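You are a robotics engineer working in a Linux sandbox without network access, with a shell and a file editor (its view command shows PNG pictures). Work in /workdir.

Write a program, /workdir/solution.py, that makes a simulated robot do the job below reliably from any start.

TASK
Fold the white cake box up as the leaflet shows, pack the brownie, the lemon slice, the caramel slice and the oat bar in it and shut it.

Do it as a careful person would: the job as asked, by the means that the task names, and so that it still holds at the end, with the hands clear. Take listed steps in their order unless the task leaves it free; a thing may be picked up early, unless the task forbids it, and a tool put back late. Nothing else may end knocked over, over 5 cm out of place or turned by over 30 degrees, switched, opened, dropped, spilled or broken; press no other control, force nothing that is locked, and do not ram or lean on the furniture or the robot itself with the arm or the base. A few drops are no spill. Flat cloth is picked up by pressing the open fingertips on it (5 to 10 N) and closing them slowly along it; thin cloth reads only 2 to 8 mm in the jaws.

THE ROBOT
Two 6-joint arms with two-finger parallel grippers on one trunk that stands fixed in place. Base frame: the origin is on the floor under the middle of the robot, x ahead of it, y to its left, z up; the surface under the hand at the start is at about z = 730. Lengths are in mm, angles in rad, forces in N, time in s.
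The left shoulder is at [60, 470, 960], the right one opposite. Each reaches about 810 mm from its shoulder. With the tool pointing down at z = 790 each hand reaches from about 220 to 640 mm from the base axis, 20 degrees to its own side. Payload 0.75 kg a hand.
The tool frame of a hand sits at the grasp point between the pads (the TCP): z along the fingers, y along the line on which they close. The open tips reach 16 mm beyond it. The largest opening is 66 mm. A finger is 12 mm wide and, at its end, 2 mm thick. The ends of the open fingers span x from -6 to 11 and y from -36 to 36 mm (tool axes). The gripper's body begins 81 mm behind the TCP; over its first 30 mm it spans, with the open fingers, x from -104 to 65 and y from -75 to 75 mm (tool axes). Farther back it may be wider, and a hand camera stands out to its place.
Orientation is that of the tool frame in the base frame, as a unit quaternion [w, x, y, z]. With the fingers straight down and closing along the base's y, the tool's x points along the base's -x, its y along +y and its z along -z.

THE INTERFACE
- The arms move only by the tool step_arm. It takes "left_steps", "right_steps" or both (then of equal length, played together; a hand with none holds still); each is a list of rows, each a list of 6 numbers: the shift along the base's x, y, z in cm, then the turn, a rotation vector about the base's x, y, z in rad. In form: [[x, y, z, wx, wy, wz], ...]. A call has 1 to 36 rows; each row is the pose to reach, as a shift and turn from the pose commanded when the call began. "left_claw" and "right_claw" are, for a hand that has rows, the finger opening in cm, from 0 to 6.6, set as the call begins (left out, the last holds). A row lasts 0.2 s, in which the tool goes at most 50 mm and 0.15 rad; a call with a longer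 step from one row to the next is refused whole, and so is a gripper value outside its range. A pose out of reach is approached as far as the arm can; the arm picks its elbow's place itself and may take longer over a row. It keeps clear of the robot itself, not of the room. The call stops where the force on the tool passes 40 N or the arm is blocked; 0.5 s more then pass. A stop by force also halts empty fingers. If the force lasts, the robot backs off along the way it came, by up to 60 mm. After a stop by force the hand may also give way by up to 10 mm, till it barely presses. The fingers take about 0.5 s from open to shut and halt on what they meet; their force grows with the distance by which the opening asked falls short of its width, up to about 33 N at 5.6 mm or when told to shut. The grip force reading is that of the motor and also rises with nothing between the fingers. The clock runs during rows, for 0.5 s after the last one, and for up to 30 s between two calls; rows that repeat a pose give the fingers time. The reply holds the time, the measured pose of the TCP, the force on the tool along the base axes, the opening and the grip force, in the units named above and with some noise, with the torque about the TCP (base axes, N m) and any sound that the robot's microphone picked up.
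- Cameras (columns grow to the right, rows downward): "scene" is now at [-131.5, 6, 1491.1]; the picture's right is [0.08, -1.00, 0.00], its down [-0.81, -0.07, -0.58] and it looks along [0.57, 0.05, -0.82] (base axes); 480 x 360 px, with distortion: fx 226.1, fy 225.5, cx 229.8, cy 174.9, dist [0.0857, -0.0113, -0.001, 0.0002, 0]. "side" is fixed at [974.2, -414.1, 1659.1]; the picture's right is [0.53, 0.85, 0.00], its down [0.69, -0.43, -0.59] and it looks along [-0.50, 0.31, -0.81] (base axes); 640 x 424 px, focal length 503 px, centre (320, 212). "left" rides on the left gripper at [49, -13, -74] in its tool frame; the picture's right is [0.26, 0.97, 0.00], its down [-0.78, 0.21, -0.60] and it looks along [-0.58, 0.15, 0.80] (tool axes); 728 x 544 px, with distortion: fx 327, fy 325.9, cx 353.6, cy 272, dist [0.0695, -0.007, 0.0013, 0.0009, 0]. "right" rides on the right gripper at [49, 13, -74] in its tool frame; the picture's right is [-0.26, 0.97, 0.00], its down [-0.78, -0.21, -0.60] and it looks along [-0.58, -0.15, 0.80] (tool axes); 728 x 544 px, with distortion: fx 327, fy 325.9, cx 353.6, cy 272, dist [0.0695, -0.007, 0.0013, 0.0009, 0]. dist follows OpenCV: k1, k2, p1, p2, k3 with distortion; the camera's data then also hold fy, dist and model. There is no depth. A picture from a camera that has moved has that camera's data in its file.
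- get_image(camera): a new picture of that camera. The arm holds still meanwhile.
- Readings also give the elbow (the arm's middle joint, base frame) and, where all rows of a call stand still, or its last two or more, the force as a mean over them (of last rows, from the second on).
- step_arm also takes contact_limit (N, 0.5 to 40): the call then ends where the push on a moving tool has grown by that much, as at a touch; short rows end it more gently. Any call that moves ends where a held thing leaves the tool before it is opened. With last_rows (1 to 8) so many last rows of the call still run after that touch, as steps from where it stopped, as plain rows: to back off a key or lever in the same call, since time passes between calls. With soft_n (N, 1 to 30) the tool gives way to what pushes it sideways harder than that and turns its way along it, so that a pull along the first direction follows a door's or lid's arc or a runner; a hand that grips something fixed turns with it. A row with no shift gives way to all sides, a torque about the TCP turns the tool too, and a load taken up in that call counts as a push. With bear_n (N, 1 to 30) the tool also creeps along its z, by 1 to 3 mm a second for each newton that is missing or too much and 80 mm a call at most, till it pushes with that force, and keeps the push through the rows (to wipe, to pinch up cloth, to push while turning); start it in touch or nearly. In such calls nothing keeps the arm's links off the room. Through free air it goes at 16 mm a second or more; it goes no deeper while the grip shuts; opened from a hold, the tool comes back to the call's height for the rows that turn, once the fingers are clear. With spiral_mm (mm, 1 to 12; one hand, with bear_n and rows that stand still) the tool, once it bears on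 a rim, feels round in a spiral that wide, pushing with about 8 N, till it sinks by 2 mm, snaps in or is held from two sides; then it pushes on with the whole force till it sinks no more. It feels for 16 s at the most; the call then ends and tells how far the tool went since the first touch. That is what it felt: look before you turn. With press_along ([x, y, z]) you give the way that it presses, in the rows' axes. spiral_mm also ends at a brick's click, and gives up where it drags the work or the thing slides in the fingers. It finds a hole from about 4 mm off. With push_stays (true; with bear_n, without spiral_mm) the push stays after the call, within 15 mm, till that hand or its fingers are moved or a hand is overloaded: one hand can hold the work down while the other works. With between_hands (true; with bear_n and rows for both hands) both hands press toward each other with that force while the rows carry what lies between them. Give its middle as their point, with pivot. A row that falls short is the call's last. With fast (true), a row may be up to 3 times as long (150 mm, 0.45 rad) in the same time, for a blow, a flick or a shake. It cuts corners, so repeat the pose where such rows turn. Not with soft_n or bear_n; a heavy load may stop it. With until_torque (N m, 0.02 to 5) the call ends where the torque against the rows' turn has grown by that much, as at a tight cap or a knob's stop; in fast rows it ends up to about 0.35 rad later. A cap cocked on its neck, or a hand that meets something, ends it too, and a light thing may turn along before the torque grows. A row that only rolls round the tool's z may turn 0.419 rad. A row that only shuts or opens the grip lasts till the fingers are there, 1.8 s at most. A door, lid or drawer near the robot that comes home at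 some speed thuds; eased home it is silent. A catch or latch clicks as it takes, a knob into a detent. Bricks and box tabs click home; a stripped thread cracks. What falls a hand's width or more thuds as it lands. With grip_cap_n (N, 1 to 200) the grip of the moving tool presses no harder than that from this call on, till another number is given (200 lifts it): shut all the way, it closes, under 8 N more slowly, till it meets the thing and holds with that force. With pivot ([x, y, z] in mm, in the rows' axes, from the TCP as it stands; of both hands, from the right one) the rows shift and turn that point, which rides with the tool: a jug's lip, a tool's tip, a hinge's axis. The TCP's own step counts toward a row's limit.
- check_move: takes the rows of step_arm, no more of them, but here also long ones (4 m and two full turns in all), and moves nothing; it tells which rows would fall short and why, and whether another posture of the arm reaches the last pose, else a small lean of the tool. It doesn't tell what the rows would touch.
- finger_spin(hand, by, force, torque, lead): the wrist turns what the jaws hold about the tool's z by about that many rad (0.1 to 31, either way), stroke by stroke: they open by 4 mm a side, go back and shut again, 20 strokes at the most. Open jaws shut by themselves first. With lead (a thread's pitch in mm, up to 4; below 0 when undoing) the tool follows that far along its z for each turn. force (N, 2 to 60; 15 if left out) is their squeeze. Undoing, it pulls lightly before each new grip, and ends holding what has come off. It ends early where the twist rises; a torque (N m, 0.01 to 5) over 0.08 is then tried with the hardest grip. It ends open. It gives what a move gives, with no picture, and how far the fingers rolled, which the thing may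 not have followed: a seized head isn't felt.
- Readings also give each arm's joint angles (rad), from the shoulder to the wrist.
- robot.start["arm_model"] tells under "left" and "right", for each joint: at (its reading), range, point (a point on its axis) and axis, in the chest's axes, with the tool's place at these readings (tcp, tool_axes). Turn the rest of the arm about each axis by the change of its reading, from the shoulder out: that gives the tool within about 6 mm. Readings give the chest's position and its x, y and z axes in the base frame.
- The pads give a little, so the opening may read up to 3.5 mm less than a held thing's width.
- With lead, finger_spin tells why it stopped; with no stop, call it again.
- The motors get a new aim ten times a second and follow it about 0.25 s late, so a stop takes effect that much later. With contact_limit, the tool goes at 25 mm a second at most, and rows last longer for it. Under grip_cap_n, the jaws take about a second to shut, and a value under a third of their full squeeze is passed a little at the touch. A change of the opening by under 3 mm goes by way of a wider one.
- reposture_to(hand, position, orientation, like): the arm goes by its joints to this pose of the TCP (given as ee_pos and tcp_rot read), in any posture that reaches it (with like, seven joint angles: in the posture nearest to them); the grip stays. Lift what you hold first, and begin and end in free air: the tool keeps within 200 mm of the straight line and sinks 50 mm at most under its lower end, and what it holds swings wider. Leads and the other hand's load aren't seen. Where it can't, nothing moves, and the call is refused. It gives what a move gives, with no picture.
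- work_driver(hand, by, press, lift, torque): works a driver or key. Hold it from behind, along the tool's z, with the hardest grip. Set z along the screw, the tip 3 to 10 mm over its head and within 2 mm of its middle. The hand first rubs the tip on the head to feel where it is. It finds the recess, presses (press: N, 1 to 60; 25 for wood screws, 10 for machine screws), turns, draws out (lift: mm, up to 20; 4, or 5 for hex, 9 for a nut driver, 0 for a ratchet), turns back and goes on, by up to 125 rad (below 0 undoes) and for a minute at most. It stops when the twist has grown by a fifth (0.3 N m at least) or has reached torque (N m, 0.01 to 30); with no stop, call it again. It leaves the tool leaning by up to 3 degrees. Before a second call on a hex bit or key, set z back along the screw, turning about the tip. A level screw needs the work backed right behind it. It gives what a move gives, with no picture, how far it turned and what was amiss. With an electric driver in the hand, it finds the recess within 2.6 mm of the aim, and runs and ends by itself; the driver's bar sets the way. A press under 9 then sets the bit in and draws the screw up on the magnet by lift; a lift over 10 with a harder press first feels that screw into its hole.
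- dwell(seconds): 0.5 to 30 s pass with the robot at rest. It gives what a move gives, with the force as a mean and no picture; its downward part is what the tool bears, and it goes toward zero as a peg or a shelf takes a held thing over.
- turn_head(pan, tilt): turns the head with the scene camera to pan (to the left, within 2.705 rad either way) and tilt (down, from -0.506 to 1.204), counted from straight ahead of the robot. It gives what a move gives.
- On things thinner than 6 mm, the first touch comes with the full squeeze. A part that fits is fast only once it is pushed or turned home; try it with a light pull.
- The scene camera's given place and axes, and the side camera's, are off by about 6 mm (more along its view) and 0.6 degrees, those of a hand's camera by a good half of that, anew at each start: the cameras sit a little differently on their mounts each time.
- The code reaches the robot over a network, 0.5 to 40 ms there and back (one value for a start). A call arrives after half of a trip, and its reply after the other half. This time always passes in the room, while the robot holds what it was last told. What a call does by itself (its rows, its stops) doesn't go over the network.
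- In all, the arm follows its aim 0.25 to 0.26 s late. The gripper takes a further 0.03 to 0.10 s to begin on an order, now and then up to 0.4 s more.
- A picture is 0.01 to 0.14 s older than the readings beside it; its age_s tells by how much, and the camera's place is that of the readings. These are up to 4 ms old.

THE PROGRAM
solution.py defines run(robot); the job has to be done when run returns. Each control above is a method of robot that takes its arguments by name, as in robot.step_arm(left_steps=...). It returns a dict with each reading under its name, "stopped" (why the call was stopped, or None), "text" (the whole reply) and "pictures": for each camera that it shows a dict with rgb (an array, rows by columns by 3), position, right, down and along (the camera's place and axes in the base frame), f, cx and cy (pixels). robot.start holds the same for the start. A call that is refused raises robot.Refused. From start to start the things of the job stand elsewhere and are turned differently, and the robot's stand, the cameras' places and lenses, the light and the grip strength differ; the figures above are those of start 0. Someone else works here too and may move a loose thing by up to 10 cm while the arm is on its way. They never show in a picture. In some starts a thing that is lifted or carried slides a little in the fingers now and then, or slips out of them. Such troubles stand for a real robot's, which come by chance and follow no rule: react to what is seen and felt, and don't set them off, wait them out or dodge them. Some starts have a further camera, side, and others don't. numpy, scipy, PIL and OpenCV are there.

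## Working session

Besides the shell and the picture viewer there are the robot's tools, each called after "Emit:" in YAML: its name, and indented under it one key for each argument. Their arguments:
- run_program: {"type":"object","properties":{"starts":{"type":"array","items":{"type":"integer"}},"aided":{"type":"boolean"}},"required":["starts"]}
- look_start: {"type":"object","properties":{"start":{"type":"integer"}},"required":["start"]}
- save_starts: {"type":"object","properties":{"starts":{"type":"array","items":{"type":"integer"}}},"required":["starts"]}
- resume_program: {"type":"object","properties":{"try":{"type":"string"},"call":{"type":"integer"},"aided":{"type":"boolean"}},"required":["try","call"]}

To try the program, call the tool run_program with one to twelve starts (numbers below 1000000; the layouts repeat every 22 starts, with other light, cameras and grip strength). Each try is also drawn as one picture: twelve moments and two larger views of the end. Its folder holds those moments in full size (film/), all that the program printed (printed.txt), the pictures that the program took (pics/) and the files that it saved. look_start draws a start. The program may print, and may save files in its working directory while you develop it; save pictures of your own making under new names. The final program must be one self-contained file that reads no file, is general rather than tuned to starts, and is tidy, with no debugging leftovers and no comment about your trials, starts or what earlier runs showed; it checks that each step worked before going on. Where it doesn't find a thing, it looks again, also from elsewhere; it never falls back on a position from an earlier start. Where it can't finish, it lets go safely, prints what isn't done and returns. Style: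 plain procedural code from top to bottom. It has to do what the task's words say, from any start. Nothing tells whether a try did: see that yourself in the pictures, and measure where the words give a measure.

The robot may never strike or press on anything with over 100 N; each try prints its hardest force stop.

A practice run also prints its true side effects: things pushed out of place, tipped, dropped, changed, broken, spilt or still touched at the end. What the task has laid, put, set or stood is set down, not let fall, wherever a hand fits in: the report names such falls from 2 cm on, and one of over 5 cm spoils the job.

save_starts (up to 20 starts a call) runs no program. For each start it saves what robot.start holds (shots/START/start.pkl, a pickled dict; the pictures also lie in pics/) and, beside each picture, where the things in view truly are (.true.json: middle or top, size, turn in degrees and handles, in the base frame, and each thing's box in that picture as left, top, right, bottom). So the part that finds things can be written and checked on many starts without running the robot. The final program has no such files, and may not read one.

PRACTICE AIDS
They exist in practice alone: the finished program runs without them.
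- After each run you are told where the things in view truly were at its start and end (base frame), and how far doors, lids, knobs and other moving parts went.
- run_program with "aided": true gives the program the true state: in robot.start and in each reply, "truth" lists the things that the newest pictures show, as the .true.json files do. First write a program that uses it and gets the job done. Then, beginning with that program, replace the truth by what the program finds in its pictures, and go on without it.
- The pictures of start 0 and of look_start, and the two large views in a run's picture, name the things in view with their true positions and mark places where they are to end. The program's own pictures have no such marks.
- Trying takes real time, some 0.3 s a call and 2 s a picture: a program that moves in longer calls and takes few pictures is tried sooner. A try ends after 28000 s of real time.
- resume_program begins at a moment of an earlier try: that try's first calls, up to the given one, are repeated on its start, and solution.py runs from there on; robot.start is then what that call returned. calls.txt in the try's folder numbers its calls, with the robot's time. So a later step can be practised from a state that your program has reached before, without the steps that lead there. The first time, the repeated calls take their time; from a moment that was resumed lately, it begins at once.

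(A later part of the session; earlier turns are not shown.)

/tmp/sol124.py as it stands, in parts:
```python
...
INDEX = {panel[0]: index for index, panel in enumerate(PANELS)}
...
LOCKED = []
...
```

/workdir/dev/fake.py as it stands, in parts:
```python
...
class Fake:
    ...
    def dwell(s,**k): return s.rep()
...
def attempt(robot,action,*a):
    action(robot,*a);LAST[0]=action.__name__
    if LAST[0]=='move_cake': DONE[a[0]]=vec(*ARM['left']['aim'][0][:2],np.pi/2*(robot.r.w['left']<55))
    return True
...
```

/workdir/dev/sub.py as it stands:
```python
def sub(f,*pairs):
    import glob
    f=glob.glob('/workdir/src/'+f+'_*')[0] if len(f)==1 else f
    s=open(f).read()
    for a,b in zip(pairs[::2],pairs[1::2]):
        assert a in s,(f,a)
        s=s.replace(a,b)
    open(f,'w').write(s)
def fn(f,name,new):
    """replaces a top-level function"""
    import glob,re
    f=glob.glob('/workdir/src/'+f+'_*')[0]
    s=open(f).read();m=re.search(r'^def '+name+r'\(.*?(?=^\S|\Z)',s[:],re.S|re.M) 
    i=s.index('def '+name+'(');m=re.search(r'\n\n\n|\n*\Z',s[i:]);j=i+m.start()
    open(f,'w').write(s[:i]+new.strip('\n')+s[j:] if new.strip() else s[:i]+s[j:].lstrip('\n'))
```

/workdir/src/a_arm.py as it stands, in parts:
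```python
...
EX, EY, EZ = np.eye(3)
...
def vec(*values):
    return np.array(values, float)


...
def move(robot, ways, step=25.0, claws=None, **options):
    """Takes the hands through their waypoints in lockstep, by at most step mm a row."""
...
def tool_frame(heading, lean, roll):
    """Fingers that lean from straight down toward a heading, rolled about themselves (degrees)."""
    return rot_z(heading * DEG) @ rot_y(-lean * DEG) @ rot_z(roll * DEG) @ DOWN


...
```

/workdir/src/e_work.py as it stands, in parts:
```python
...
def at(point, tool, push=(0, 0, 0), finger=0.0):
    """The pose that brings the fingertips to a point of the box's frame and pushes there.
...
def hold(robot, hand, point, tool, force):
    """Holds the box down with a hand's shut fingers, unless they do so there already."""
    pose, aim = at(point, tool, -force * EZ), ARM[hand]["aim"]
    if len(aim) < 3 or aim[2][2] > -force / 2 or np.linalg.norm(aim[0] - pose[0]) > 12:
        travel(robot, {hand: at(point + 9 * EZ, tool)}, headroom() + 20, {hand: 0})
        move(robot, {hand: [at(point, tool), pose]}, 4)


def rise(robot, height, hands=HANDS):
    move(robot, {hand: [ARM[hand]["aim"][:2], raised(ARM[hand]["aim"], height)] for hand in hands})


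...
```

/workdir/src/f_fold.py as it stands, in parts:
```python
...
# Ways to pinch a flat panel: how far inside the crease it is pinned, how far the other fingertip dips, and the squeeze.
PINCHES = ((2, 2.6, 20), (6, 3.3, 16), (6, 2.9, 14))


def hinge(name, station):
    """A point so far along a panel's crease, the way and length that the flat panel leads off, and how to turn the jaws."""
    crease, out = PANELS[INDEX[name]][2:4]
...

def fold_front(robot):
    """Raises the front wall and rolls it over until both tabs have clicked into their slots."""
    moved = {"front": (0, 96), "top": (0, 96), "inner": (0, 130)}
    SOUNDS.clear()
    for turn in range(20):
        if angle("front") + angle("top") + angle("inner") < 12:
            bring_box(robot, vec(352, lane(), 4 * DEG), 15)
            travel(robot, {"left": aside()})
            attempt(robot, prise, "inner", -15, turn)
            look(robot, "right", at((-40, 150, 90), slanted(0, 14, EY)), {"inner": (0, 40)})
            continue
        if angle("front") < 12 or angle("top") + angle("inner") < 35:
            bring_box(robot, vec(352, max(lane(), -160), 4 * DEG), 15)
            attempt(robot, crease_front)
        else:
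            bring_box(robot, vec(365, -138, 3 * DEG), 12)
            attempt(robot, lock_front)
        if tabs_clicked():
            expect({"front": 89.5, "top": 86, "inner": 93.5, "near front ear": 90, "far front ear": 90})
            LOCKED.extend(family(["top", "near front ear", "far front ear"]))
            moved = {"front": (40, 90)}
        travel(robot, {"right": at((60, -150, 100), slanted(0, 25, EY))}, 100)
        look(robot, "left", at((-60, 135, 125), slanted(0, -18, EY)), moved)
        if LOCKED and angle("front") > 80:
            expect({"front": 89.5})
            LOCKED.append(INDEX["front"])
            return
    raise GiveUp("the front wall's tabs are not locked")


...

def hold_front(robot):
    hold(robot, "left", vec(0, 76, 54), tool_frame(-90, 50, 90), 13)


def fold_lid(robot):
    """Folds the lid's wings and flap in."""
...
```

```bash
cd /workdir && cat src/a_arm.py src/d_cake.py src/g_pack.py src/h_run.py
```

```text
"""Fold the cake box, pack the four cakes in it and shut it.

Lengths are in mm and angles in rad. A hand's pose is the point midway between the
ends of its fingers together with the rotation matrix of its tool frame.
"""
import itertools
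import re

import cv2
import numpy as np
from scipy.ndimage import gaussian_filter, map_coordinates
from scipy.spatial.transform import Rotation

DEG = np.pi / 180
EX, EY, EZ = np.eye(3)
HANDS = ("left", "right")
SIGN = {"left": 1.0, "right": -1.0}
TABLE = 730.0


class GiveUp(Exception):
    """A step could not be finished."""


class Stopped(Exception):
    """The robot cut a move short."""


def vec(*values):
    return np.array(values, float)


def unit(v):
    return v / np.linalg.norm(v)


def wrap(angle):
    return (angle + np.pi) % (2 * np.pi) - np.pi


def rot(vector):
    return cv2.Rodrigues(np.asarray(vector, float))[0]


def rotvec(matrix):
    return Rotation.from_matrix(matrix).as_rotvec()


def rot_y(angle):
    c, s = np.cos(angle), np.sin(angle)
    return np.array([[c, 0, s], [0, 1, 0], [-s, 0, c]])


def rot_z(angle):
    c, s = np.cos(angle), np.sin(angle)
    return np.array([[c, -s, 0], [s, c, 0], [0, 0, 1]])


# ---------------------------------------------------------------- the arms

SHOULDER = {hand: vec(60, 470 * SIGN[hand], 960) for hand in HANDS}
UPPER_ARM = vec(59.55, 0, 300)
FOREARM = 300.0
WRIST_TO_TCP = 200.0
TIP = vec(4, 0, 16)
STIFFNESS = vec(80, 230, 230, 30, 60, 15)
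DOWN = np.diag([-1.0, 1, -1])

# Corners of the hand, from the fingertips in the tool's axes.
HAND_CORNERS = np.array([(x, way * y, z) for way in (1, -1) for x, y, z in (
    (0, 36, 0), (0, 75, -97), (62, 40, -77), (-108, 25, -97), (-108, 25, -150), (0, 50, -250))], float)

# Per arm: its readings, the pose last aimed at and the one commanded for it, and how far the
# true joints (offset) and the camera (mount) are from the read ones.
ARM = {hand: {"offset": np.zeros(6), "mount": np.zeros(6)} for hand in HANDS}
SOUNDS = []


def forward(hand, q):
    """The pose of a hand at the joint angles q."""
    upper = rot_z(q[0]) @ rot_y(q[1])
    fore = upper @ rot_y(q[2])
    tool = fore @ rot_z(q[3]) @ rot_y(q[4]) @ rot_z(q[5])
    wrist = SHOULDER[hand] + upper @ UPPER_ARM + fore[:, 2] * FOREARM
    return wrist + tool @ (TIP + EZ * WRIST_TO_TCP), tool


def inverse(hand, point, tool):
    """The joint angles for a pose, with the elbow up and the wrist bent down."""
    wrist = point - tool @ (TIP + EZ * WRIST_TO_TCP) - SHOULDER[hand]
    upper, crook = np.linalg.norm(UPPER_ARM), np.arctan2(UPPER_ARM[0], UPPER_ARM[2])
    bend = np.arccos(np.clip((wrist @ wrist - upper**2 - FOREARM**2) / (2 * upper * FOREARM), -1, 1))
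    heading = np.arctan2(wrist[1], wrist[0])
    lean = (np.arctan2(np.hypot(wrist[0], wrist[1]), wrist[2])
            - np.arctan2(FOREARM * np.sin(bend), upper + FOREARM * np.cos(bend)))
    m = (rot_z(heading) @ rot_y(lean + bend)).T @ tool
    return vec(heading, lean - crook, bend + crook, np.arctan2(m[1, 2], m[0, 2]),
               np.arccos(np.clip(m[2, 2], -1, 1)), np.arctan2(m[2, 1], -m[2, 0]))


def slack(q):
    """How far the joints sag beyond their command, and the half width of their dead band."""
    fore = rot_y(q[1] + q[2])
    wrist = fore @ rot_z(q[3])
    along = (wrist @ rot_y(q[4]))[:, 2]
    moment = vec(-along[1], along[0], 0)
    sag = vec(0, 0.987 * np.sin(q[1] + 0.196) + 0.55 * fore[0, 2] + 0.05 * along[0],
              0.527 * fore[0, 2] + 0.2 * along[0], 0.6 * moment @ fore[:, 2],
              0.3 * moment @ wrist[:, 1] + 0.05, 0)
    band = vec(0.233, 0.231 + 0.431 * sag[1], 0.487, 0.11, 0.11, 0.37)
    return sag * DEG, band * DEG


def read(reply):
    """Takes the readings of a reply over."""
    for hand in HANDS:
        w, x, y, z = reply[hand + "_tcp_rot"]
        tool = Rotation.from_quat([x, y, z, w]).as_matrix()
        ARM[hand]["q"] = inverse(hand, reply[hand + "_ee_pos"] + tool @ TIP, tool)
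        ARM[hand]["width"] = reply[hand + "_width"]
        ARM[hand]["force"] = np.array(reply[hand + "_wrist_force"])
        ARM[hand]["torque"] = np.array(reply[hand + "_torque"])
    SOUNDS.extend(line for line in reply["text"].splitlines() if "heard" in line)


def pose_of(hand):
    """Where a hand truly is."""
    return forward(hand, ARM[hand]["q"] + ARM[hand]["offset"])


def jacobian(hand, q):
    """How far the fingertips go (m) and turn (rad) for each rad of each joint."""
    point, tool = forward(hand, q)
    moved = [forward(hand, q + step) for step in np.eye(6) * 1e-5]
    return np.array([np.r_[(p - point) / 1000, rotvec(r @ tool.T)] for p, r in moved]).T * 1e5


def commands_for(hand, poses):
    """The poses to command so that the hand, for all its sag and friction, follows the given ones.

    A third item in a pose is the force with which the fingertips are to push there.
    """
    arm = ARM[hand]
    sag, band = slack(arm["q"])
    lead = np.clip(wrap(inverse(hand, *arm["command"]) + sag - arm["q"]) / band, -1, 1)
    last = arm["q"]
    commands = []
    for pose in poses:
        q = inverse(hand, *pose[:2]) - arm["offset"]
        sag, band = slack(q)
        lead = np.clip(lead + wrap(q - last) / (0.12 * band + 0.02 * DEG), -1, 1)
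        strain = jacobian(hand, q).T @ pose[2] / STIFFNESS if len(pose) > 2 else 0
        commands.append(forward(hand, q - sag + lead * band + strain))
        last = q
    return commands


def rows_between(starts, goals, step, turn):
    """Evenly spaced poses of each hand from its start to its goal."""
    rows = 1 + int(max(max(np.linalg.norm(goals[hand][0] - starts[hand][0]) / step,
                           np.linalg.norm(rotvec(goals[hand][1] @ starts[hand][1].T)) / turn) for hand in goals))
    return [{hand: between(starts[hand], goals[hand], (row + 1) / rows) for hand in goals} for row in range(rows)]


def halted(hands):
    """Notes that a stop has put these hands' commands about where they stood."""
    for hand in hands:
        ARM[hand]["command"] = forward(hand, ARM[hand]["q"] - 0.6 * slack(ARM[hand]["q"])[0])
        ARM[hand]["aim"] = pose_of(hand)
        ARM[hand]["unsure"] = True


def play(robot, paths, claws=None, carrying=False, **options):
    """Takes the hands through their poses, one pose a row; claws are openings in mm.

    Unless carrying, the move goes on if something slips from the fingers, as card does when it is stroked.
    """
    goals = [dict(zip(paths, poses)) for poses in zip(*(commands_for(hand, paths[hand]) for hand in paths))]
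    openings = {hand + "_claw": claws[hand] / 10 for hand in paths if hand in (claws or {})}
    aims = {hand: paths[hand][-1] if hand in paths else ARM[hand]["aim"] for hand in HANDS}
    while goals:
        hands = list(goals[0])
        rows = [{hand: ARM[hand]["command"] for hand in hands}]
        for goal in goals:
            rows += rows_between(rows[-1], goal, 45, 0.14)
        rows, goals, steps = rows[1:37], rows[37:], {}
        for hand in hands:
            point, tool = ARM[hand]["command"]
            steps[hand + "_steps"] = [np.r_[(p - r @ TIP - point + tool @ TIP) / 10, rotvec(r @ tool.T)].tolist()
                                      for p, r, _ in (row[hand] for row in rows)]
        reply = robot.step_arm(**steps, **openings, **options)
        read(reply)
        openings, stop = {}, reply["stopped"] or ""
        for hand in hands:
            ARM[hand]["command"], ARM[hand]["aim"] = rows[-1][hand][:2], aims[hand]
        if "left the tool" in stop and not carrying:
            goals = [{hand: goal.get(hand, ARM[hand]["command"]) for hand in HANDS}
                     for goal in rows[int(re.search(r"\d+", stop).group()) - 1:] + goals]
            halted(HANDS)
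        elif stop or "out of reach" in reply["text"]:
            halted([hand for hand in HANDS if stop or hand + " hand out of reach" in reply["text"]])
            raise Stopped(stop or "out of reach")


def between(a, b, share):
    pushes = [pose[2] if len(pose) > 2 else np.zeros(6) for pose in (a, b)]
    return (a[0] + (b[0] - a[0]) * share, rot(rotvec(b[1] @ a[1].T) * share) @ a[1],
            pushes[0] + (pushes[1] - pushes[0]) * share)


def move(robot, ways, step=25.0, claws=None, **options):
    """Takes the hands through their waypoints in lockstep, by at most step mm a row."""
    paths = {hand: [] for hand in ways}
    last = {hand: ARM[hand]["aim"] for hand in ways}
    for index in range(max(len(way) for way in ways.values())):
        goal = {hand: way[min(index, len(way) - 1)] for hand, way in ways.items()}
        rows = 1 + int(max(max(np.linalg.norm(goal[hand][0] - last[hand][0]) / step,
                               np.linalg.norm(rotvec(goal[hand][1] @ last[hand][1].T)) / 0.09)
                           for hand in ways))
        for hand in ways:
            paths[hand] += [between(last[hand], goal[hand], (row + 1) / rows) for row in range(rows)]
        last = goal
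    play(robot, paths, claws, **options)


def raised(pose, height):
    """The pose, lifted if need be to this height over the table."""
    return vec(*pose[0][:2], max(pose[0][2], TABLE + height)), pose[1]


def travel(robot, goals, height=0, claws=None):
    """Takes the hands through free air to their poses: up to the height, across as the joints turn, and down."""
    ways = {}
    for hand, goal in goals.items():
        start, end = raised(ARM[hand]["aim"], height), raised(goal, height)
        joints = np.linspace(inverse(hand, *start), inverse(hand, *end), 6)[1:-1]
        heights = np.linspace(start[0][2], end[0][2], 6)[1:-1] - TABLE
        across = [raised(forward(hand, q), z) for q, z in zip(joints, heights)]
        ways[hand] = [ARM[hand]["aim"][:2], start] + across + [end, goal, goal]
    move(robot, ways, 35, claws)


def tool_frame(heading, lean, roll):
    """Fingers that lean from straight down toward a heading, rolled about themselves (degrees)."""
    return rot_z(heading * DEG) @ rot_y(-lean * DEG) @ rot_z(roll * DEG) @ DOWN


def stretch(hand, point, tool):
    """How far the wrist is from the shoulder at a pose."""
    return np.linalg.norm(point - tool @ (TIP + EZ * WRIST_TO_TCP) - SHOULDER[hand])


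def parked(hand):
    """A pose that leaves the scene camera's view of the table free."""
    return vec(380, 400 * SIGN[hand], TABLE + 240), DOWN


def reset_arms(robot):
    """Sends the arms to their parked poses by their joints, after which their commanded poses are known."""
    for hand in HANDS:
        point, tool = parked(hand)
        x, y, z, w = Rotation.from_matrix(tool).as_quat()
        joints = np.insert(inverse(hand, point, tool) * np.where((1, 0, 0, 1, 0, 1), -SIGN[hand], 1), 2, 0)
        read(robot.reposture_to(hand=hand, position=(point - tool @ TIP).tolist(), orientation=[w, x, y, z],
                                like=joints.tolist()))
        ARM[hand].update(command=(point, tool), aim=pose_of(hand), unsure=False)

# ---------------------------------------------------------------- seeing the cakes

# Each cake's length, width and height, and its colours from matt to glossy. A colour is the
# logarithm of red, of green over red and of blue over red, less those of the table's wood.
CAKES = {"brownie": (vec(49, 39, 23), [(-1.5, 0.12, 0.46), (-0.92, -0.02, 0.26), (-0.88, 0.11, 0.43)]),
         "lemon slice": (vec(64, 38, 21), [(0.3, 0.07, -0.65), (0.3, 0.09, -0.3)]),
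         "caramel slice": (vec(64, 38, 22), [(-0.6, -0.18, -0.06), (-0.48, -0.09, 0.1)]),
         "oat bar": (vec(73.5, 37, 22), [(0.07, -0.16, -0.4), (0.2, -0.11, -0.17)])}
OTHER_COLOURS = [(0, 0, 0), (-0.4, -0.02, -0.05), (0.1, 0.11, 0.3), (0.25, 0.22, 0.56), (-0.4, 0.24, 0.62)]
CAKE_FLOOR = TABLE + 3.5


def cake_edges(view, size, poses):
    """How plainly the picture shows the top and foot edges of a cake of this size at each pose (x, y, turn)."""
    outs = np.repeat([EX, EY, -EX, -EY], 7, axis=0)
    rim = (outs + np.cross(outs, EZ) * np.tile(np.linspace(-0.8, 0.8, 7), 4)[:, None]) * size / 2
    turns = Rotation.from_rotvec(-poses[:, 2:] * EZ).as_matrix()
    feet, outs = rim @ turns + np.c_[poses[:, :2], np.full(len(poses), CAKE_FLOOR)][:, None], outs @ turns
    sight = view["position"] - feet
    step = outs * (0.7 + np.linalg.norm(sight, axis=2, keepdims=True) / view["focal"][0])
    plain = []
    for points in (feet + EZ * size[2], feet):
        inside, outside = (np.log(4 + np.array([sample(view["rgb"][..., c], pixels) for c in range(3)]))
                           for pixels in (project(view, points - step), project(view, points + step)))
        plain.append(np.tanh(np.linalg.norm(inside - outside, axis=0) / 0.5))
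    facing = 0.5 * (np.sum(sight * outs, axis=2) > 0)
    return np.sum(plain[0] + facing * plain[1], axis=1) / np.sum(1 + facing, axis=1)


def find_cake(view, name, near, radius, enough):
    """A cake's x, y and turn, sought by its colour and shape within radius of near; None if it doesn't show."""
    size, colours = CAKES[name]
    span = np.arange(-radius - 60, radius + 61, 2.0)
    cells, top = np.dstack(np.meshgrid(span, span, 0, indexing="ij")), vec(*near[:2], CAKE_FLOOR + size[2])
    pixels = project(view, cells + top)
    rgb = np.dstack([sample(view["rgb"][..., c], pixels, view["wood"][c]) for c in range(3)])
    colour = np.log((cv2.medianBlur(rgb, 3) + 3) / view["wood"])
    colour[..., 1:] -= colour[..., :1]
    own, rival, other = (np.linalg.norm((colour[:, :, None] - known) / vec(0.3, 0.06, 0.14), axis=3).min(axis=2)
                         for known in (colours, sum((CAKES[key][1] for key in CAKES if key != name), []), OTHER_COLOURS))
    like = np.float32(np.clip(1 + (rival - own) / 1.5, 0, 1) * (own < other))
    if view["camera"] in HANDS:
        like[sample(ARM[view["camera"]]["fingers"], pixels) > 0] = 0.2
    patch, sight = cells[abs(span) < 61][:, abs(span) < 61], view["position"] - top
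    found = []
    for turn in np.arange(0, 180, 7.5) * DEG:
        layers = [(abs((patch - sight * depth / (sight[2] + depth)) @ rot_z(turn)) - size / 2)[..., :2].max(axis=2)
                  for depth in np.linspace(0, size[2], 3)]
        body, ring = layers[0] < 0, abs(np.min(layers, axis=0) - 6) < 4
        scores = cv2.filter2D(like, -1, body / body.sum() - ring / ring.sum()) * (np.linalg.norm(cells, axis=2) <= radius)
        found.append((scores.max(), *(near[:2] + cells.reshape(-1, 3)[scores.argmax(), :2]), turn))
    score, *pose = max(found)
    if score < enough:
        return None
    for step in (1.0, 0.3):
        poses = pose + np.array(list(itertools.product(range(-3, 4), repeat=3))) * vec(1, 1, 2 * DEG) * step
        pose = poses[cake_edges(view, size, poses).argmax()]
    return pose


# ---------------------------------------------------------------- packing

# The cakes are soft: the forces (N) with which the jaws meet them and hold them.
TOUCH, GRIP = 1, 3


def obstacles(cakes):
    """The walls and these cakes as blocks: the foot's middle, the turn, and half length, half width and height."""
< truncated lines 336-338 >
...0), DOWN)[0], BOX[0], size) for spot, size in walls]
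            + [(vec(*pose[:2], CAKE_FLOOR), pose[2], CAKES[name][0] / (2, 2, 1)) for name, pose in cakes.items()])


def clearance(points, blocks):
    return min((abs((points - foot) @ rot_z(turn)) - size).max(axis=1).min() for foot, turn, size in blocks)


def hand_outline(point, tool, opening):
    """Points on the outside of the fingers and the camera."""
    fingers = [(x * (6 + 0.22 * up), y * (opening / 2 + 2 + 0.35 * up), -up)
               for x in (1, -1) for y in (1, -1) for up in range(0, 61, 10)]
    return point + np.array(fingers + [(x, y, -77) for x in (40, 62) for y in (-40, 0, 40)]) @ tool.T


def grasp_pose(spot, heading, lean, tilt=0.0):
    """The left hand round a cake, leaning along it and tilted across it (degrees).

    A hand that leans far takes the cake short of its middle.
    """
    tool = rot_z(heading) @ rot(EX * tilt * DEG) @ tool_frame(0, lean, 0)
    short = rot_z(heading) @ EX * np.interp(lean, (27, 36), (0, 6))
    return vec(*(spot[:2] + 6 * tool[:2, 2]), CAKE_FLOOR + 5.5 + abs(tool[2]) @ (7, 20, 0)) - short, tool


def reach_cost(point, tool):
    """A cost that rises as the left elbow straightens and as the shoulder nears its stop."""
    shoulder = inverse("left", point, tool)[1] - ARM["left"]["offset"][1]
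    return 3 * max(stretch("left", point, tool) - 584, 0) + (100 * max(shoulder - 1.15, 0)) ** 2


def choose_place(name, heading, lean, width, packed):
    """The cost and the spot of the best of six places in the box for a cake that is held so."""
    size = CAKES[name][0]
    length = size[0] + size[1] - width
    rim = np.array([(x * width, y * length, 5) for x in (-0.5, 0, 0.5) for y in (-0.5, -0.2, 0.2, 0.5)])
    choices = []
    for x, y in itertools.product((-50, 4, 56), (65 - length / 2, length / 2 - 74)):
        spot = at((x, y, 0), DOWN)[0]
        pose = grasp_pose(spot, heading, lean)
        points = np.r_[hand_outline(*pose, width + 8), spot + rim @ rot_z(-BOX[0])]
        choices.append((reach_cost(*pose) - 8 * min(clearance(points, obstacles(packed)), 6), *spot))
    return min(choices)[0], min(choices)[1:]


def choose_grasp(name, pose, others, packed):
    """How to hold a cake (heading, lean, tilt), the width that is gripped, the room round it, and where it goes."""
    blocks, choices = obstacles(others), []
    for across, lean in itertools.product((0, 1), range(0, 40, 3)):
        width = CAKES[name][0][1 - across]
        if width > 56:
            continue
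        place_cost, spot = choose_place(name, BOX[0] - np.pi / 2, lean, width, packed)
        for heading, tilt in itertools.product(pose[2] + (across + vec(0, 2)) * np.pi / 2, range(-16, 17, 2)):
            point, tool = grasp_pose(pose, heading, lean, tilt)
            q = inverse("left", point, tool)
            if 0.3 < q[4] < 2.1 and abs(q[5]) < 2.6:
                room = min(clearance(hand_outline(point, tool, width), blocks), 20)
                cost = (place_cost + reach_cost(point, tool) + (abs(tilt) + 6) * (1 + 2 * across)
                        + 0.4 * lean + 5 * abs(q[5]) - 5 * min(room, 12) + max(250 - (point - 150 * tool[:, 2])[0], 0))
                choices.append((cost, (heading, lean, tilt), width, room, spot))
    return min(choices)[1:]


def view_from_above(robot, spot, height):
    """A steep view of a spot of the table from the left hand's camera."""
    away = vec(*spot[:2], 0) - SHOULDER["left"] * vec(1, 1, 0)
    point = vec(*spot[:2], TABLE + height) - unit(away) * max(np.linalg.norm(away) - 530, 15)
    travel(robot, {"left": (point, tool_frame(np.arctan2(away[1], away[0]) / DEG, 0, 0))}, 110, {"left": 66})
    return take(robot, "left")


def seek_cake(robot, name):
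    """Finds a cake, and those that lie next to it."""
    middle = ROOM["tray"].mean(axis=0)
    spot = ROOM.get(name, middle)
    for radius, height in ((190, 130), (190, 180), (320, 130), (320, 200), (0, 150)):
        view = view_from_above(robot, spot, height)
        pose = find_cake(view, name, spot, 110, 0.75)
        if pose is not None:
            others = {other: find_cake(view, other, pose, 90, 0.6) for other in CAKES if other != name}
            return pose, {other: seen for other, seen in others.items() if seen is not None}
        travel(robot, {"left": parked("left")})
        spot = find_cake(take(robot, "scene"), name, middle, radius, 0.4)
        spot = middle if spot is None else spot
    raise GiveUp("the " + name + " is not to be seen")


def carrying_way(start, end, heading, lean, tilt):
    """The poses that take a cake from one spot to another: low, but over the other cakes and the walls."""
    bearings = [np.arctan2(spot[1] - SHOULDER["left"][1], spot[0] - SHOULDER["left"][0]) for spot in (start, end)]
    headings = bearings + wrap(vec(heading, BOX[0] - np.pi / 2) - bearings)
    way = []
    for x, y, turn, slant in np.linspace((*start[:2], headings[0], tilt), (*end[:2], headings[1], 0), 16):
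        point, tool = grasp_pose((x, y), turn, lean, slant)
        outside = (abs(vec(x - BOX[-2], y - BOX[-1], 0) @ rot_z(BOX[0])) - (104, 88, 0)).max()
        way.append((point + EZ * np.interp(outside, (55, 85), (60, 33)), tool))
    return way


def set_jaws(robot, **orders):
    """Works the left fingers while the arm stays quite still."""
    reply = robot.step_arm(left_steps=[[0] * 6] * 8, **orders)
    read(reply)
    if reply["stopped"]:
        halted(HANDS)


def move_cake(robot, name, pose, others, packed):
    """Picks a cake up with the left hand and sets it down in the box, unless it is found to have been moved."""
    for back, radius in (((10, 0, -80), 14), ((0, 0, -40), 5)):
        grasp, width, room, spot = choose_grasp(name, pose, others, packed)
        point, tool = grasp_pose(pose, *grasp)
        travel(robot, {"left": (point + tool @ back, tool)}, claws={"left": 66})
        pose = find_cake(take(robot, "left"), name, pose, radius, 0.7)
        if pose is None:
            return
        ROOM[name] = pose
    if room < 2:
        raise GiveUp("there is no room for the fingers round the " + name)
    point, tool = grasp_pose(pose, *grasp)
    move(robot, {"left": [(point - 34 * tool[:, 2], tool)] * 2 + [(point, tool)] * 2}, 8,
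         {"left": min(66, width + 1.5 * max(room, 5))})
    move(robot, {"left": [(point, tool)] * 4}, claws={"left": width + 6}, grip_cap_n=GRIP)
    set_jaws(robot, left_claw=0, grip_cap_n=TOUCH)
    set_jaws(robot, grip_cap_n=GRIP)
    goal = grasp_pose(spot, BOX[0] - np.pi / 2, grasp[1])
    goal = vec(*goal[0][:2], pose_of("left")[0][2] + 2.5), goal[1]
    way = carrying_way(pose, spot, *grasp)
    try:
        for stage, step in ((way[:1], 10), (way[1:], 25), ([goal] * 3, 10)):
            move(robot, {"left": stage}, step, carrying=True)
            if ARM["left"]["width"] < 20:
                raise Stopped("the " + name + " is not in the fingers")
    except Stopped:
        read(robot.dwell(seconds=2))
        if ARM["left"]["width"] >= 20:
            reached = np.argmin([np.linalg.norm(stop[0] - pose_of("left")[0]) for stop in way])
            move(robot, {"left": way[reached::-1] + [(point, tool)] * 2}, 12)
        raise
    set_jaws(robot, left_claw=(width + 8) / 10)
    move(robot, {"left": [raised(goal, 90)]}, 12, grip_cap_n=200)


def cakes_in_box(robot):
    """Looks into the box; gives the poses of the cakes that lie in it."""
    for _ in range(2):
        travel(robot, {"left": at((-20, 35, 130), slanted(3, -7, EX))}, 110, {"left": 66})
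        view = take(robot, "left")
        if believe([view], [BOX], {}):
            break
        look_round(robot, {})
    inside = {}
    for name in CAKES:
        pose = find_cake(view, name, BOX[-2:], 100, 0.55)
        if pose is not None and overhang(name, pose) < 25 and all(np.linalg.norm((pose - other)[:2]) > 20
                                                                  for other in inside.values()):
            inside[name] = pose
    return inside


def overhang(name, pose):
    """How far a cake reaches out of the part of the box's floor that the wings and the flap leave free."""
    middle = vec(*(pose[:2] - BOX[-2:]), 0) @ rot_z(BOX[0]) + 6 * EY
    return (abs(middle) + abs(rot_z(pose[2] - BOX[0])) @ CAKES[name][0] / 2 - (93, 78, 99)).max()


def pack(robot):
    """Packs the cakes, the farthest first, until a look into the box shows all four."""
    travel(robot, {hand: parked(hand) for hand in HANDS}, 130)
    scene = take(robot, "scene")
    for name in CAKES:
        pose = find_cake(scene, name, ROOM["tray"].mean(axis=0), 190, 0.4)
        ROOM[name] = ROOM["tray"].mean(axis=0) if pose is None else pose
    for _ in range(14):
        inside = cakes_in_box(robot)
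        missing = [name for name in CAKES if name not in inside or overhang(name, inside[name]) > 0]
        if not missing:
            return
        ROOM.update(inside)
        name = max(missing, key=lambda key: np.linalg.norm(ROOM[key][:2] - SHOULDER["left"][:2]) + 1000 * (key in inside))
        inside.pop(name, None)
        attempt(robot, move_cake, name, *seek_cake(robot, name), inside)
    raise GiveUp("not packed: " + ", ".join(missing))


# ---------------------------------------------------------------- shutting

def ray(fold):
    """The way that a panel of the lid's side leads when it has turned this far from lying flat."""
    return vec(0, -np.cos(fold * DEG), np.sin(fold * DEG))


def behind(back, lid, gap=0, down=0, onward=0, beyond=0, opening=66, farthest=145):
    """A pose of the right hand against the outside of the lid.

    From halfway on one fingertip pins the box at the lid's crease, and the other sets the lid's angle.
    """
    reach = min(np.interp(back + lid, (70, 135), (145, 71)), farthest) + beyond
    point = vec(0, -86.5, BOARD / 2) + 51.1 * ray(back) + reach * ray(back + lid) + (BOARD / 2 + gap) * ray(back + lid - 90)
    lean = np.interp(back + lid, (25, 60, 90, 150, 190), (45, 60, 60, 30, -10))
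    return at(point - opening / 2 * ray(180 - lean), slanted(0, lean, EY), (0, onward, -down))


def before(y, z, lean, force=0):
    """A pose of the left hand at the middle of the box's front."""
    return at((0, y, z), tool_frame(-90, lean, 90), -force * EY)


def flap_point(lid, flap, reach):
    """The y and z of a point of the flap, this far from its crease, when the back wall stands upright."""
    return (vec(0, -86.5, 52.5) + 163.7 * ray(90 + lid) + reach * ray(90 + lid + flap))[1:]


def at_edge(lid, flap, lean, force=0):
    """The left hand with the back of a finger against the flap's edge."""
    return before(*(flap_point(lid, flap, 43) - 16 * ray(90 + lean)[1:] - 7.6 * ray(lean)[1:]), lean, force)


def on_flap(lid, flap, reach, lean, force):
    """The left hand with its fingertips on the flap's face."""
    return before(*(flap_point(lid, flap, reach) + 3 * ray(lid + flap)[1:]), lean, force)


def tuck_flap(robot):
    """Leads the flap in behind the front wall with the left hand while the right one lowers the lid.

    The fingers come up under the flap's edge, since the pinning finger may turn the lid on. They bend the
    flap down by that edge, then bear on its face.
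    """
    flap = min(angle("flap"), 64)
    push = np.interp(flap, (25, 60), (9, 2))
    move(robot, {"left": [before(76, 54, 50), before(80, 59, 50), before(flap_point(70, flap, 43)[0] - 2, 60, 55),
                          at_edge(64, flap, 55, push / 2), at_edge(64, flap, 10, push)]}, 10)
    move(robot, {"left": [at_edge(64, fold, 10, force) for fold, force in np.linspace((flap + 4, push), (103, 3), 4)]
                 + [on_flap(63, 106, 32, 12, 4), on_flap(70, 112, 32, 45, 6)],
                 "right": [behind(90, lid, 0, down, down / 3)
                           for lid, down in zip((60, 60, 60, 60, 63, 70), (7, 7, 9, 11, 13, 14))]}, 4)
    move(robot, {"right": [behind(90, fold, 0, 14, 5) for fold in (76, 83)],
                 "left": [on_flap(76, 110, 25, 45, 6), on_flap(82, 101, 15, 45, 6)]}, 3)
    move(robot, {"left": [before(90, 63, 45), before(140, 66, 45)], "right": [behind(90, 84, 0, 14, 2)]}, 8)


def press_lid(robot):
    """Presses the tucked-in lid home with the right hand, which stands over it, and takes the hand away."""
    move(robot, {"right": [behind(90, fold, 0, 15, 2) for fold in range(84, 93)]}, 6)
    robot.dwell(seconds=10)
    move(robot, {"right": [behind(90, 90), behind(90, 90, 80, beyond=-60), behind(90, 90, 150, beyond=-120)]}, 8)


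def lower_lid(robot):
    """Swings the lid over with the right hand, tucks its flap in and presses it home.

    A lid that is bent already is pushed next to its crease, or its wings would catch on the ears.
    """
    back, lid = angle("back"), min(angle("lid"), 55)
    fingers = {"opening": 0, "farthest": 145 if lid < 35 else 8}
    if back + angle("lid") > 168:
        travel(robot, {"right": behind(90, 80, 15)}, headroom(), {"right": 66})
    else:
        hold_front(robot)
        travel(robot, {"right": behind(back, lid, 25, beyond=35, **fingers)}, headroom(), {"right": 0})
        move(robot, {"right": [behind(fold, lid, gap, **fingers) for fold, gap in np.linspace((back, 18), (90, 0), 12)]}, 15)
        move(robot, {"right": [behind(90, lid)] * 2}, 35, {"right": 66})
        move(robot, {"right": [behind(90, fold) for fold in np.linspace(lid, 60, 12)] + [behind(90, 60, 0, 7, 2)] * 2}, 8)
        tuck_flap(robot)
    press_lid(robot)


def shut(robot):
    """Shuts the lid, and sees that it stays shut with the hands clear."""
    for _ in range(4):
        attempt(robot, lower_lid)
        robot.dwell(seconds=10)
        expect({"back": 90, "lid": 91, "flap": 89, "near back ear": 90, "far back ear": 90})
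        look_round(robot, {"back": (20, 90), "lid": (0, 94), "flap": (10, 110)})
        if angle("back") > 80 and angle("back") + angle("lid") > 168:
            look(robot, "right", at((-40, 10, 120), slanted(10, 0, EY)), {"lid": (75, 94)})
            travel(robot, {"right": parked("right")}, 150)
            if angle("back") + angle("lid") > 175:
                return
    raise GiveUp("the lid is not shut")


def run(robot):
    steps = [(calibrate, "finding the blank"), (fold_walls, "the side walls"), (fold_ears, "the ears"),
             (fold_front, "the front wall"), (fold_lid, "the lid's wings and flap"), (fold_back, "the back wall"),
             (pack, "packing the cakes"), (shut, "shutting the lid")]
    read(robot.start)
    seat_cameras(robot.start)
    halted(HANDS)
    try:
        reset_arms(robot)
        while steps:
            if not any(attempt(robot, steps[0][0]) for _ in range(3)):
                raise GiveUp("the arms are stopped again and again")
            steps.pop(0)
        print("The box is folded, packed and shut.")
    except (GiveUp, robot.Refused) as trouble:
        print(f"Not finished: {trouble}. Not done: {', '.join(words for _, words in steps)}.")
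        let_go(robot)
```

```bash
cd /workdir && cat b.sh r.sh s.sh l.sh j.sh; cat dev/dbg.py
```

```text
cd /workdir; cat src/*.py dev/dbg.py "$@" > solution.py && python3 -m py_compile solution.py
# r.sh RUN CALL files...: builds a solution.py that restores the state of that moment and runs exp(robot)
cd /workdir; R=$(ls -d runs/$1*|head -1); N=$2; shift; shift
python3 - $R $N > /tmp/st.py <<'PY'
import sys,base64,pickle,zlib
S=pickle.load(open(f"{sys.argv[1]}/st{sys.argv[2]}.pkl","rb"))
for h in S['ARM']: S['ARM'][h].setdefault('fingers',pickle.load(open('dev/fingers.pkl','rb')))
print(f'''
def run(robot):
    import base64
    r=pickle.loads(__import__('zlib').decompress(base64.b64decode({base64.b64encode(zlib.compress(pickle.dumps(S)))!r})))
    for h in HANDS: ARM[h].update(r['ARM'][h])
    BOX[:]=r['BOX'];SCENE_ERROR[:]=r['SCENE_ERROR'];ROOM.update(r['ROOM']);LOCKED[:]=r.get('LOCKED',[]);NC[0]={sys.argv[2]}
    try: exp(Spy(robot))
    except (GiveUp,Stopped) as e: log('FAIL',e)
def sync(robot,cam='side'):
    robot.get_image(camera=cam);t=true_box(TR);BOX[1:-2]=np.where(np.isnan(t),BOX,t)[1:-2];return t
def loc(p): return (p-vec(*BOX[-2:],TABLE))@rot_z(BOX[0])
''')
PY
./b.sh /tmp/st.py "$@"
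# short form of the logs
cd /workdir; ./l.sh "$@" | python3 -c "
import sys,re
last={};out=''
for l in sys.stdin:
    l=l.strip();m=re.match(r'(\d+): (see|UNSEEN) (.*)\| err(.*)',l)
    if l.startswith('=='): out+='\n'+l+'\n';last={};continue
    if m:
        d={k:int(v) for k,v in re.findall(r'(\w+)=(-?\d+)',m[3])};ch=[f'{k}{v}' for k,v in d.items() if abs(v-last.get(k,0))>3.5];last.update({k:v for k,v in d.items() if abs(v-last.get(k,0))>3.5})
        e=[x for x in m[4].split() if abs(int(re.search(r'[+-]\d+',x)[0]))>(7 if x[0] in 'xy' else 2 if x[0]=='t' else 14 if x[0] in 'TI' else 7)]
        out+=(' UNSEEN' if m[2]!='see' else '')+(' ['+' '.join(ch)+(' ERR '+' '.join(e) if e else '')+']' if ch or e else '')
    elif not l.endswith('hold left'): out+='; '+l.replace(': ',':',1)[:170]
print(out)"
cd /workdir; for N in ${@:-$(ls -d runs/*|tail -1|cut -c6-8)}; do for D in runs/$N*; do echo "== $D"; cat $D/log.txt | tr -s ' ' | sed 's/; the commanded pose is now the measured one//;s/, approached as far as the arm can//' | cut -c1-260; done; done
cd /workdir; ./q.sh "$@" | sed 's/ l:w[0-9]*//;s/ r:w[0-9]*//' | awk '/^[0-9]+: [lr] \[/{printf "\n%s",$0;next}{sub(/^[0-9]+:/,"");printf " |%s",$0}END{print ""}'
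import pickle,time
np.set_printoptions(precision=1,suppress=True,linewidth=200)
LOG=[];TR={};ALLT={};REC=[];NC=[0];WATCH=[''];TRACE=[]
def log(*a):
    LOG.append(f'{NC[0]}: '+' '.join(str(x) for x in a)); open('log.txt','w').write('\n'.join(LOG)+'\n')
TN={'front':'front wall','top':'wall top','inner':'inner wall','back':'back wall','lid':'lid','flap':'lid flap'}
for a,b in(('near','right'),('far','left')): TN.update({a+' wall':b+' side',a+' front ear':b+' front ear',a+' back ear':b+' back ear',a+' wing':b+' lid wing'})
SHORT='th F T I B L Fl Sn Efn Ebn Wn Sf Eff Ebf Wf x y'.split()
def true_box(T):
    b=np.full(len(BOX),np.nan)
    for k,n in TN.items():
        if 'white cake box '+n in T: b[INDEX[k]]=T['white cake box '+n]['now']*DEG
    t=T.get('white cake box')
    if t: b[0]=wrap((t['yaw']+180)*DEG);b[-2:]=t['centre'][:2]
    return b
def state(): return dict(ARM={h:dict(ARM[h]) for h in HANDS},BOX=BOX.copy(),SCENE_ERROR=SCENE_ERROR.copy(),ROOM=dict(ROOM),LOCKED=list(LOCKED))
class Spy:
    def __init__(s,r): s.r=r;s.start=r.start;s.Refused=r.Refused
    def __getattr__(s,n):
        def f(**k):
            NC[0]+=1
            try: r=getattr(s.r,n)(**k)
            except s.Refused as e: log('REFUSED',n,str(e)[:200]);raise
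            if r.get('stopped'): log('STOP',r['stopped'][:150])
            for l in r['text'].splitlines():
                if 'heard' in l or 'reach' in l: log(l[:200])
            if n=='get_image':
                TR.clear();TR.update({t['name']:t for t in r.get('truth',[])})
                ALLT.update(TR)
                REC.append(dict(state(),n=NC[0],cam=k['camera'],truth=dict(TR),pic={a:b for a,b in r['pictures'][k['camera']].items() if a!='rgb'}));pickle.dump(REC,open('rec.pkl','wb'))
            if TRACE and n in('step_arm','dwell'):
                read(r);log('     ',*[f"{h[0]} {pose_of(h)[0]-(0,0,730)} w{r[h+'_width']:.1f} g{r[h+'_grip_force']:.1f} F{ARM[h]['force']} z{pose_of(h)[1][:2,2]/DEG}" for h in TRACE])
            if WATCH[0] and n=='step_arm':
                t={t['name']:t for t in s.r.get_image(camera='side' if 'side' in s.start['pictures'] else 'scene')['truth']};NC[0]+=1
                log('   ',' '.join(f'{a}{x:.0f}' for a,x in zip(SHORT,true_box(t)/np.r_[np.full(15,DEG),1,1]) if a in WATCH[0].split() and x==x),*[f"{h[0]}:w{r[h+'_width']:.0f}" for h in HANDS if h+'_steps' in k])
            return r
        return f
def fmt(b,ref=None):
    v=np.r_[b[:-2]/DEG,b[-2:]]
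    if ref is None: return ' '.join(f'{k}={x:.0f}' for k,x in zip(SHORT,v))
    return ' '.join(f'{k}{x:+.0f}' for k,x in zip(SHORT,v-np.r_[ref[:-2]/DEG,ref[-2:]]) if abs(x)>2.5)
_believe=believe
def believe(views,guess,moved):
    t=time.time();REC[-1].update(moved=moved,nv=len(views),guess=[g.copy() for g in guess]);pickle.dump(REC,open('rec.pkl','wb'))
    ok=_believe(views,guess,moved);T={}
    for r in REC[-len(views):]: T.update(r['truth'])
    tb=true_box(T);log('  see' if ok else '  UNSEEN',fmt(BOX),'| err',fmt(BOX,tb))
    if CHEAT and T:
        bad=abs(tb-BOX)>np.r_[np.full(len(PANELS),6*DEG),7,7];BOX[bad]=tb[bad];return True
    return ok
def loc(p): return (p-vec(*BOX[-2:],TABLE))@rot_z(BOX[0])
def st(): log('      ',loc(pose_of('left')[0]),ARM['left']['force'],loc(pose_of('right')[0]),ARM['right']['force'])
CHEAT=0
_attempt=attempt
def attempt(robot,action,*a):
    log(action.__name__,*[x for x in a if isinstance(x,(str,list))]);pickle.dump(state(),open(f'st{NC[0]}.pkl','wb'))
    return _attempt(robot,action,*a)
_run=run
def print(*a): log(*a)
def run(robot): _run(Spy(robot))
_find_cake=find_cake
def find_cake(view,name,near,radius,enough):
    p=_find_cake(view,name,near,radius,enough);t=TR.get(name)
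    if t and radius!=90:
        d=np.linalg.norm(vec(*t['centre'][:2])-near[:2])
        if p is None and d<radius: log('  MISSED',name,t['centre'],t['tilt'],radius)
        if p is not None:
            e=np.r_[p[:2]-t['centre'][:2],(p[2]/DEG-t['yaw']+90)%180-90]
            if abs(e[:2]).max()>(25 if view['camera']=='scene' else 9) or abs(e[2])>7 and view['camera']!='scene': log('  cake err',name,e,radius)
    return p
_cg=choose_grasp
def choose_grasp(*a):
    r=_cg(*a)
    if TRACE: log('  grasp',r[0][0]/DEG,r[0][1:],r[1],round(r[2],1),loc(vec(*r[3])))
    return r
SPLIT=[0];_play=play
def play(robot,paths,claws=None,**k):
    n=len(list(paths.values())[0])
    if not SPLIT[0] or n<=SPLIT[-1]: return _play(robot,paths,claws,**k)
    for i in range(0,n,SPLIT[0]): _play(robot,{h:p[i:i+SPLIT[0]] for h,p in paths.items()},claws if i==0 else None,**k)
```

```bash
cd /workdir && cat dev/sub.py && python3 - <<'E'
import sys; sys.path.insert(0,'dev')
from sub import *
sub('f','''def fold_front(robot):
''','''def hold_front(robot, force=13):
    hold(robot, "left", vec(0, 76, 54), tool_frame(-90, 50, 90), force)


def seat_front(robot):
    """Presses the locked front wall fully home."""
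    hold_front(robot, 23)
    robot.dwell(seconds=1)
    rise(robot, 130, ["left"])


def fold_front(robot):
''','''def hold_front(robot):
    hold(robot, "left", vec(0, 76, 54), tool_frame(-90, 50, 90), 13)


''','','''            LOCKED.append(INDEX["front"])
''','''            LOCKED.append(INDEX["front"])
            attempt(robot, seat_front)
''')
E
./b.sh && python3 dev/fake.py 0 2>&1 | tail -5
```

```text
def sub(f,*pairs):
    import glob
    f=glob.glob('/workdir/src/'+f+'_*')[0] if len(f)==1 else f
    s=open(f).read()
    for a,b in zip(pairs[::2],pairs[1::2]):
        assert a in s,(f,a)
        s=s.replace(a,b)
    open(f,'w').write(s)
def fn(f,name,new):
    """replaces a top-level function"""
    import glob,re
    f=glob.glob('/workdir/src/'+f+'_*')[0]
    s=open(f).read();m=re.search(r'^def '+name+r'\(.*?(?=^\S|\Z)',s[:],re.S|re.M) 
    i=s.index('def '+name+'(');m=re.search(r'\n\n\n|\n*\Z',s[i:]);j=i+m.start()
    open(f,'w').write(s[:i]+new.strip('\n')+s[j:] if new.strip() else s[:i]+s[j:].lstrip('\n'))
right reach look<fold_front 577.04 0
gap lock_front<fold_front -9.45 0
left reach move_cake<pack 590.48 0
left reach set_jaws<move_cake 584.63 0
left reach cakes_in_box<pack 593.21 0
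```

```bash
cd /workdir && python3 - <<'E'
import sys; sys.path.insert(0,'dev')
from sub import *
fn('f','hold_front','''def hold_front(robot):
    hold(robot, "left", *ON_FRONT, 13)
''')
fn('f','seat_front','''def seat_front(robot):
    """Presses the locked front wall fully home."""
    hold_front(robot)
    move(robot, {"left": [at(*ON_FRONT, -force * EZ) for force in (16, 19, 21, 23, 23, 23, 23)]})
    rise(robot, 130, ["left"])
''')
sub('f','''PINCHES = ((2, 2.6, 20), (6, 3.3, 16), (6, 2.9, 14))
''','''PINCHES = ((2, 2.6, 20), (6, 3.3, 16), (6, 2.9, 14))

# Where and how the left fingers bear on the top of the finished front wall.
ON_FRONT = vec(0, 76, 54), tool_frame(-90, 50, 90)
''')
E
./b.sh
```

```text
(no output)
```

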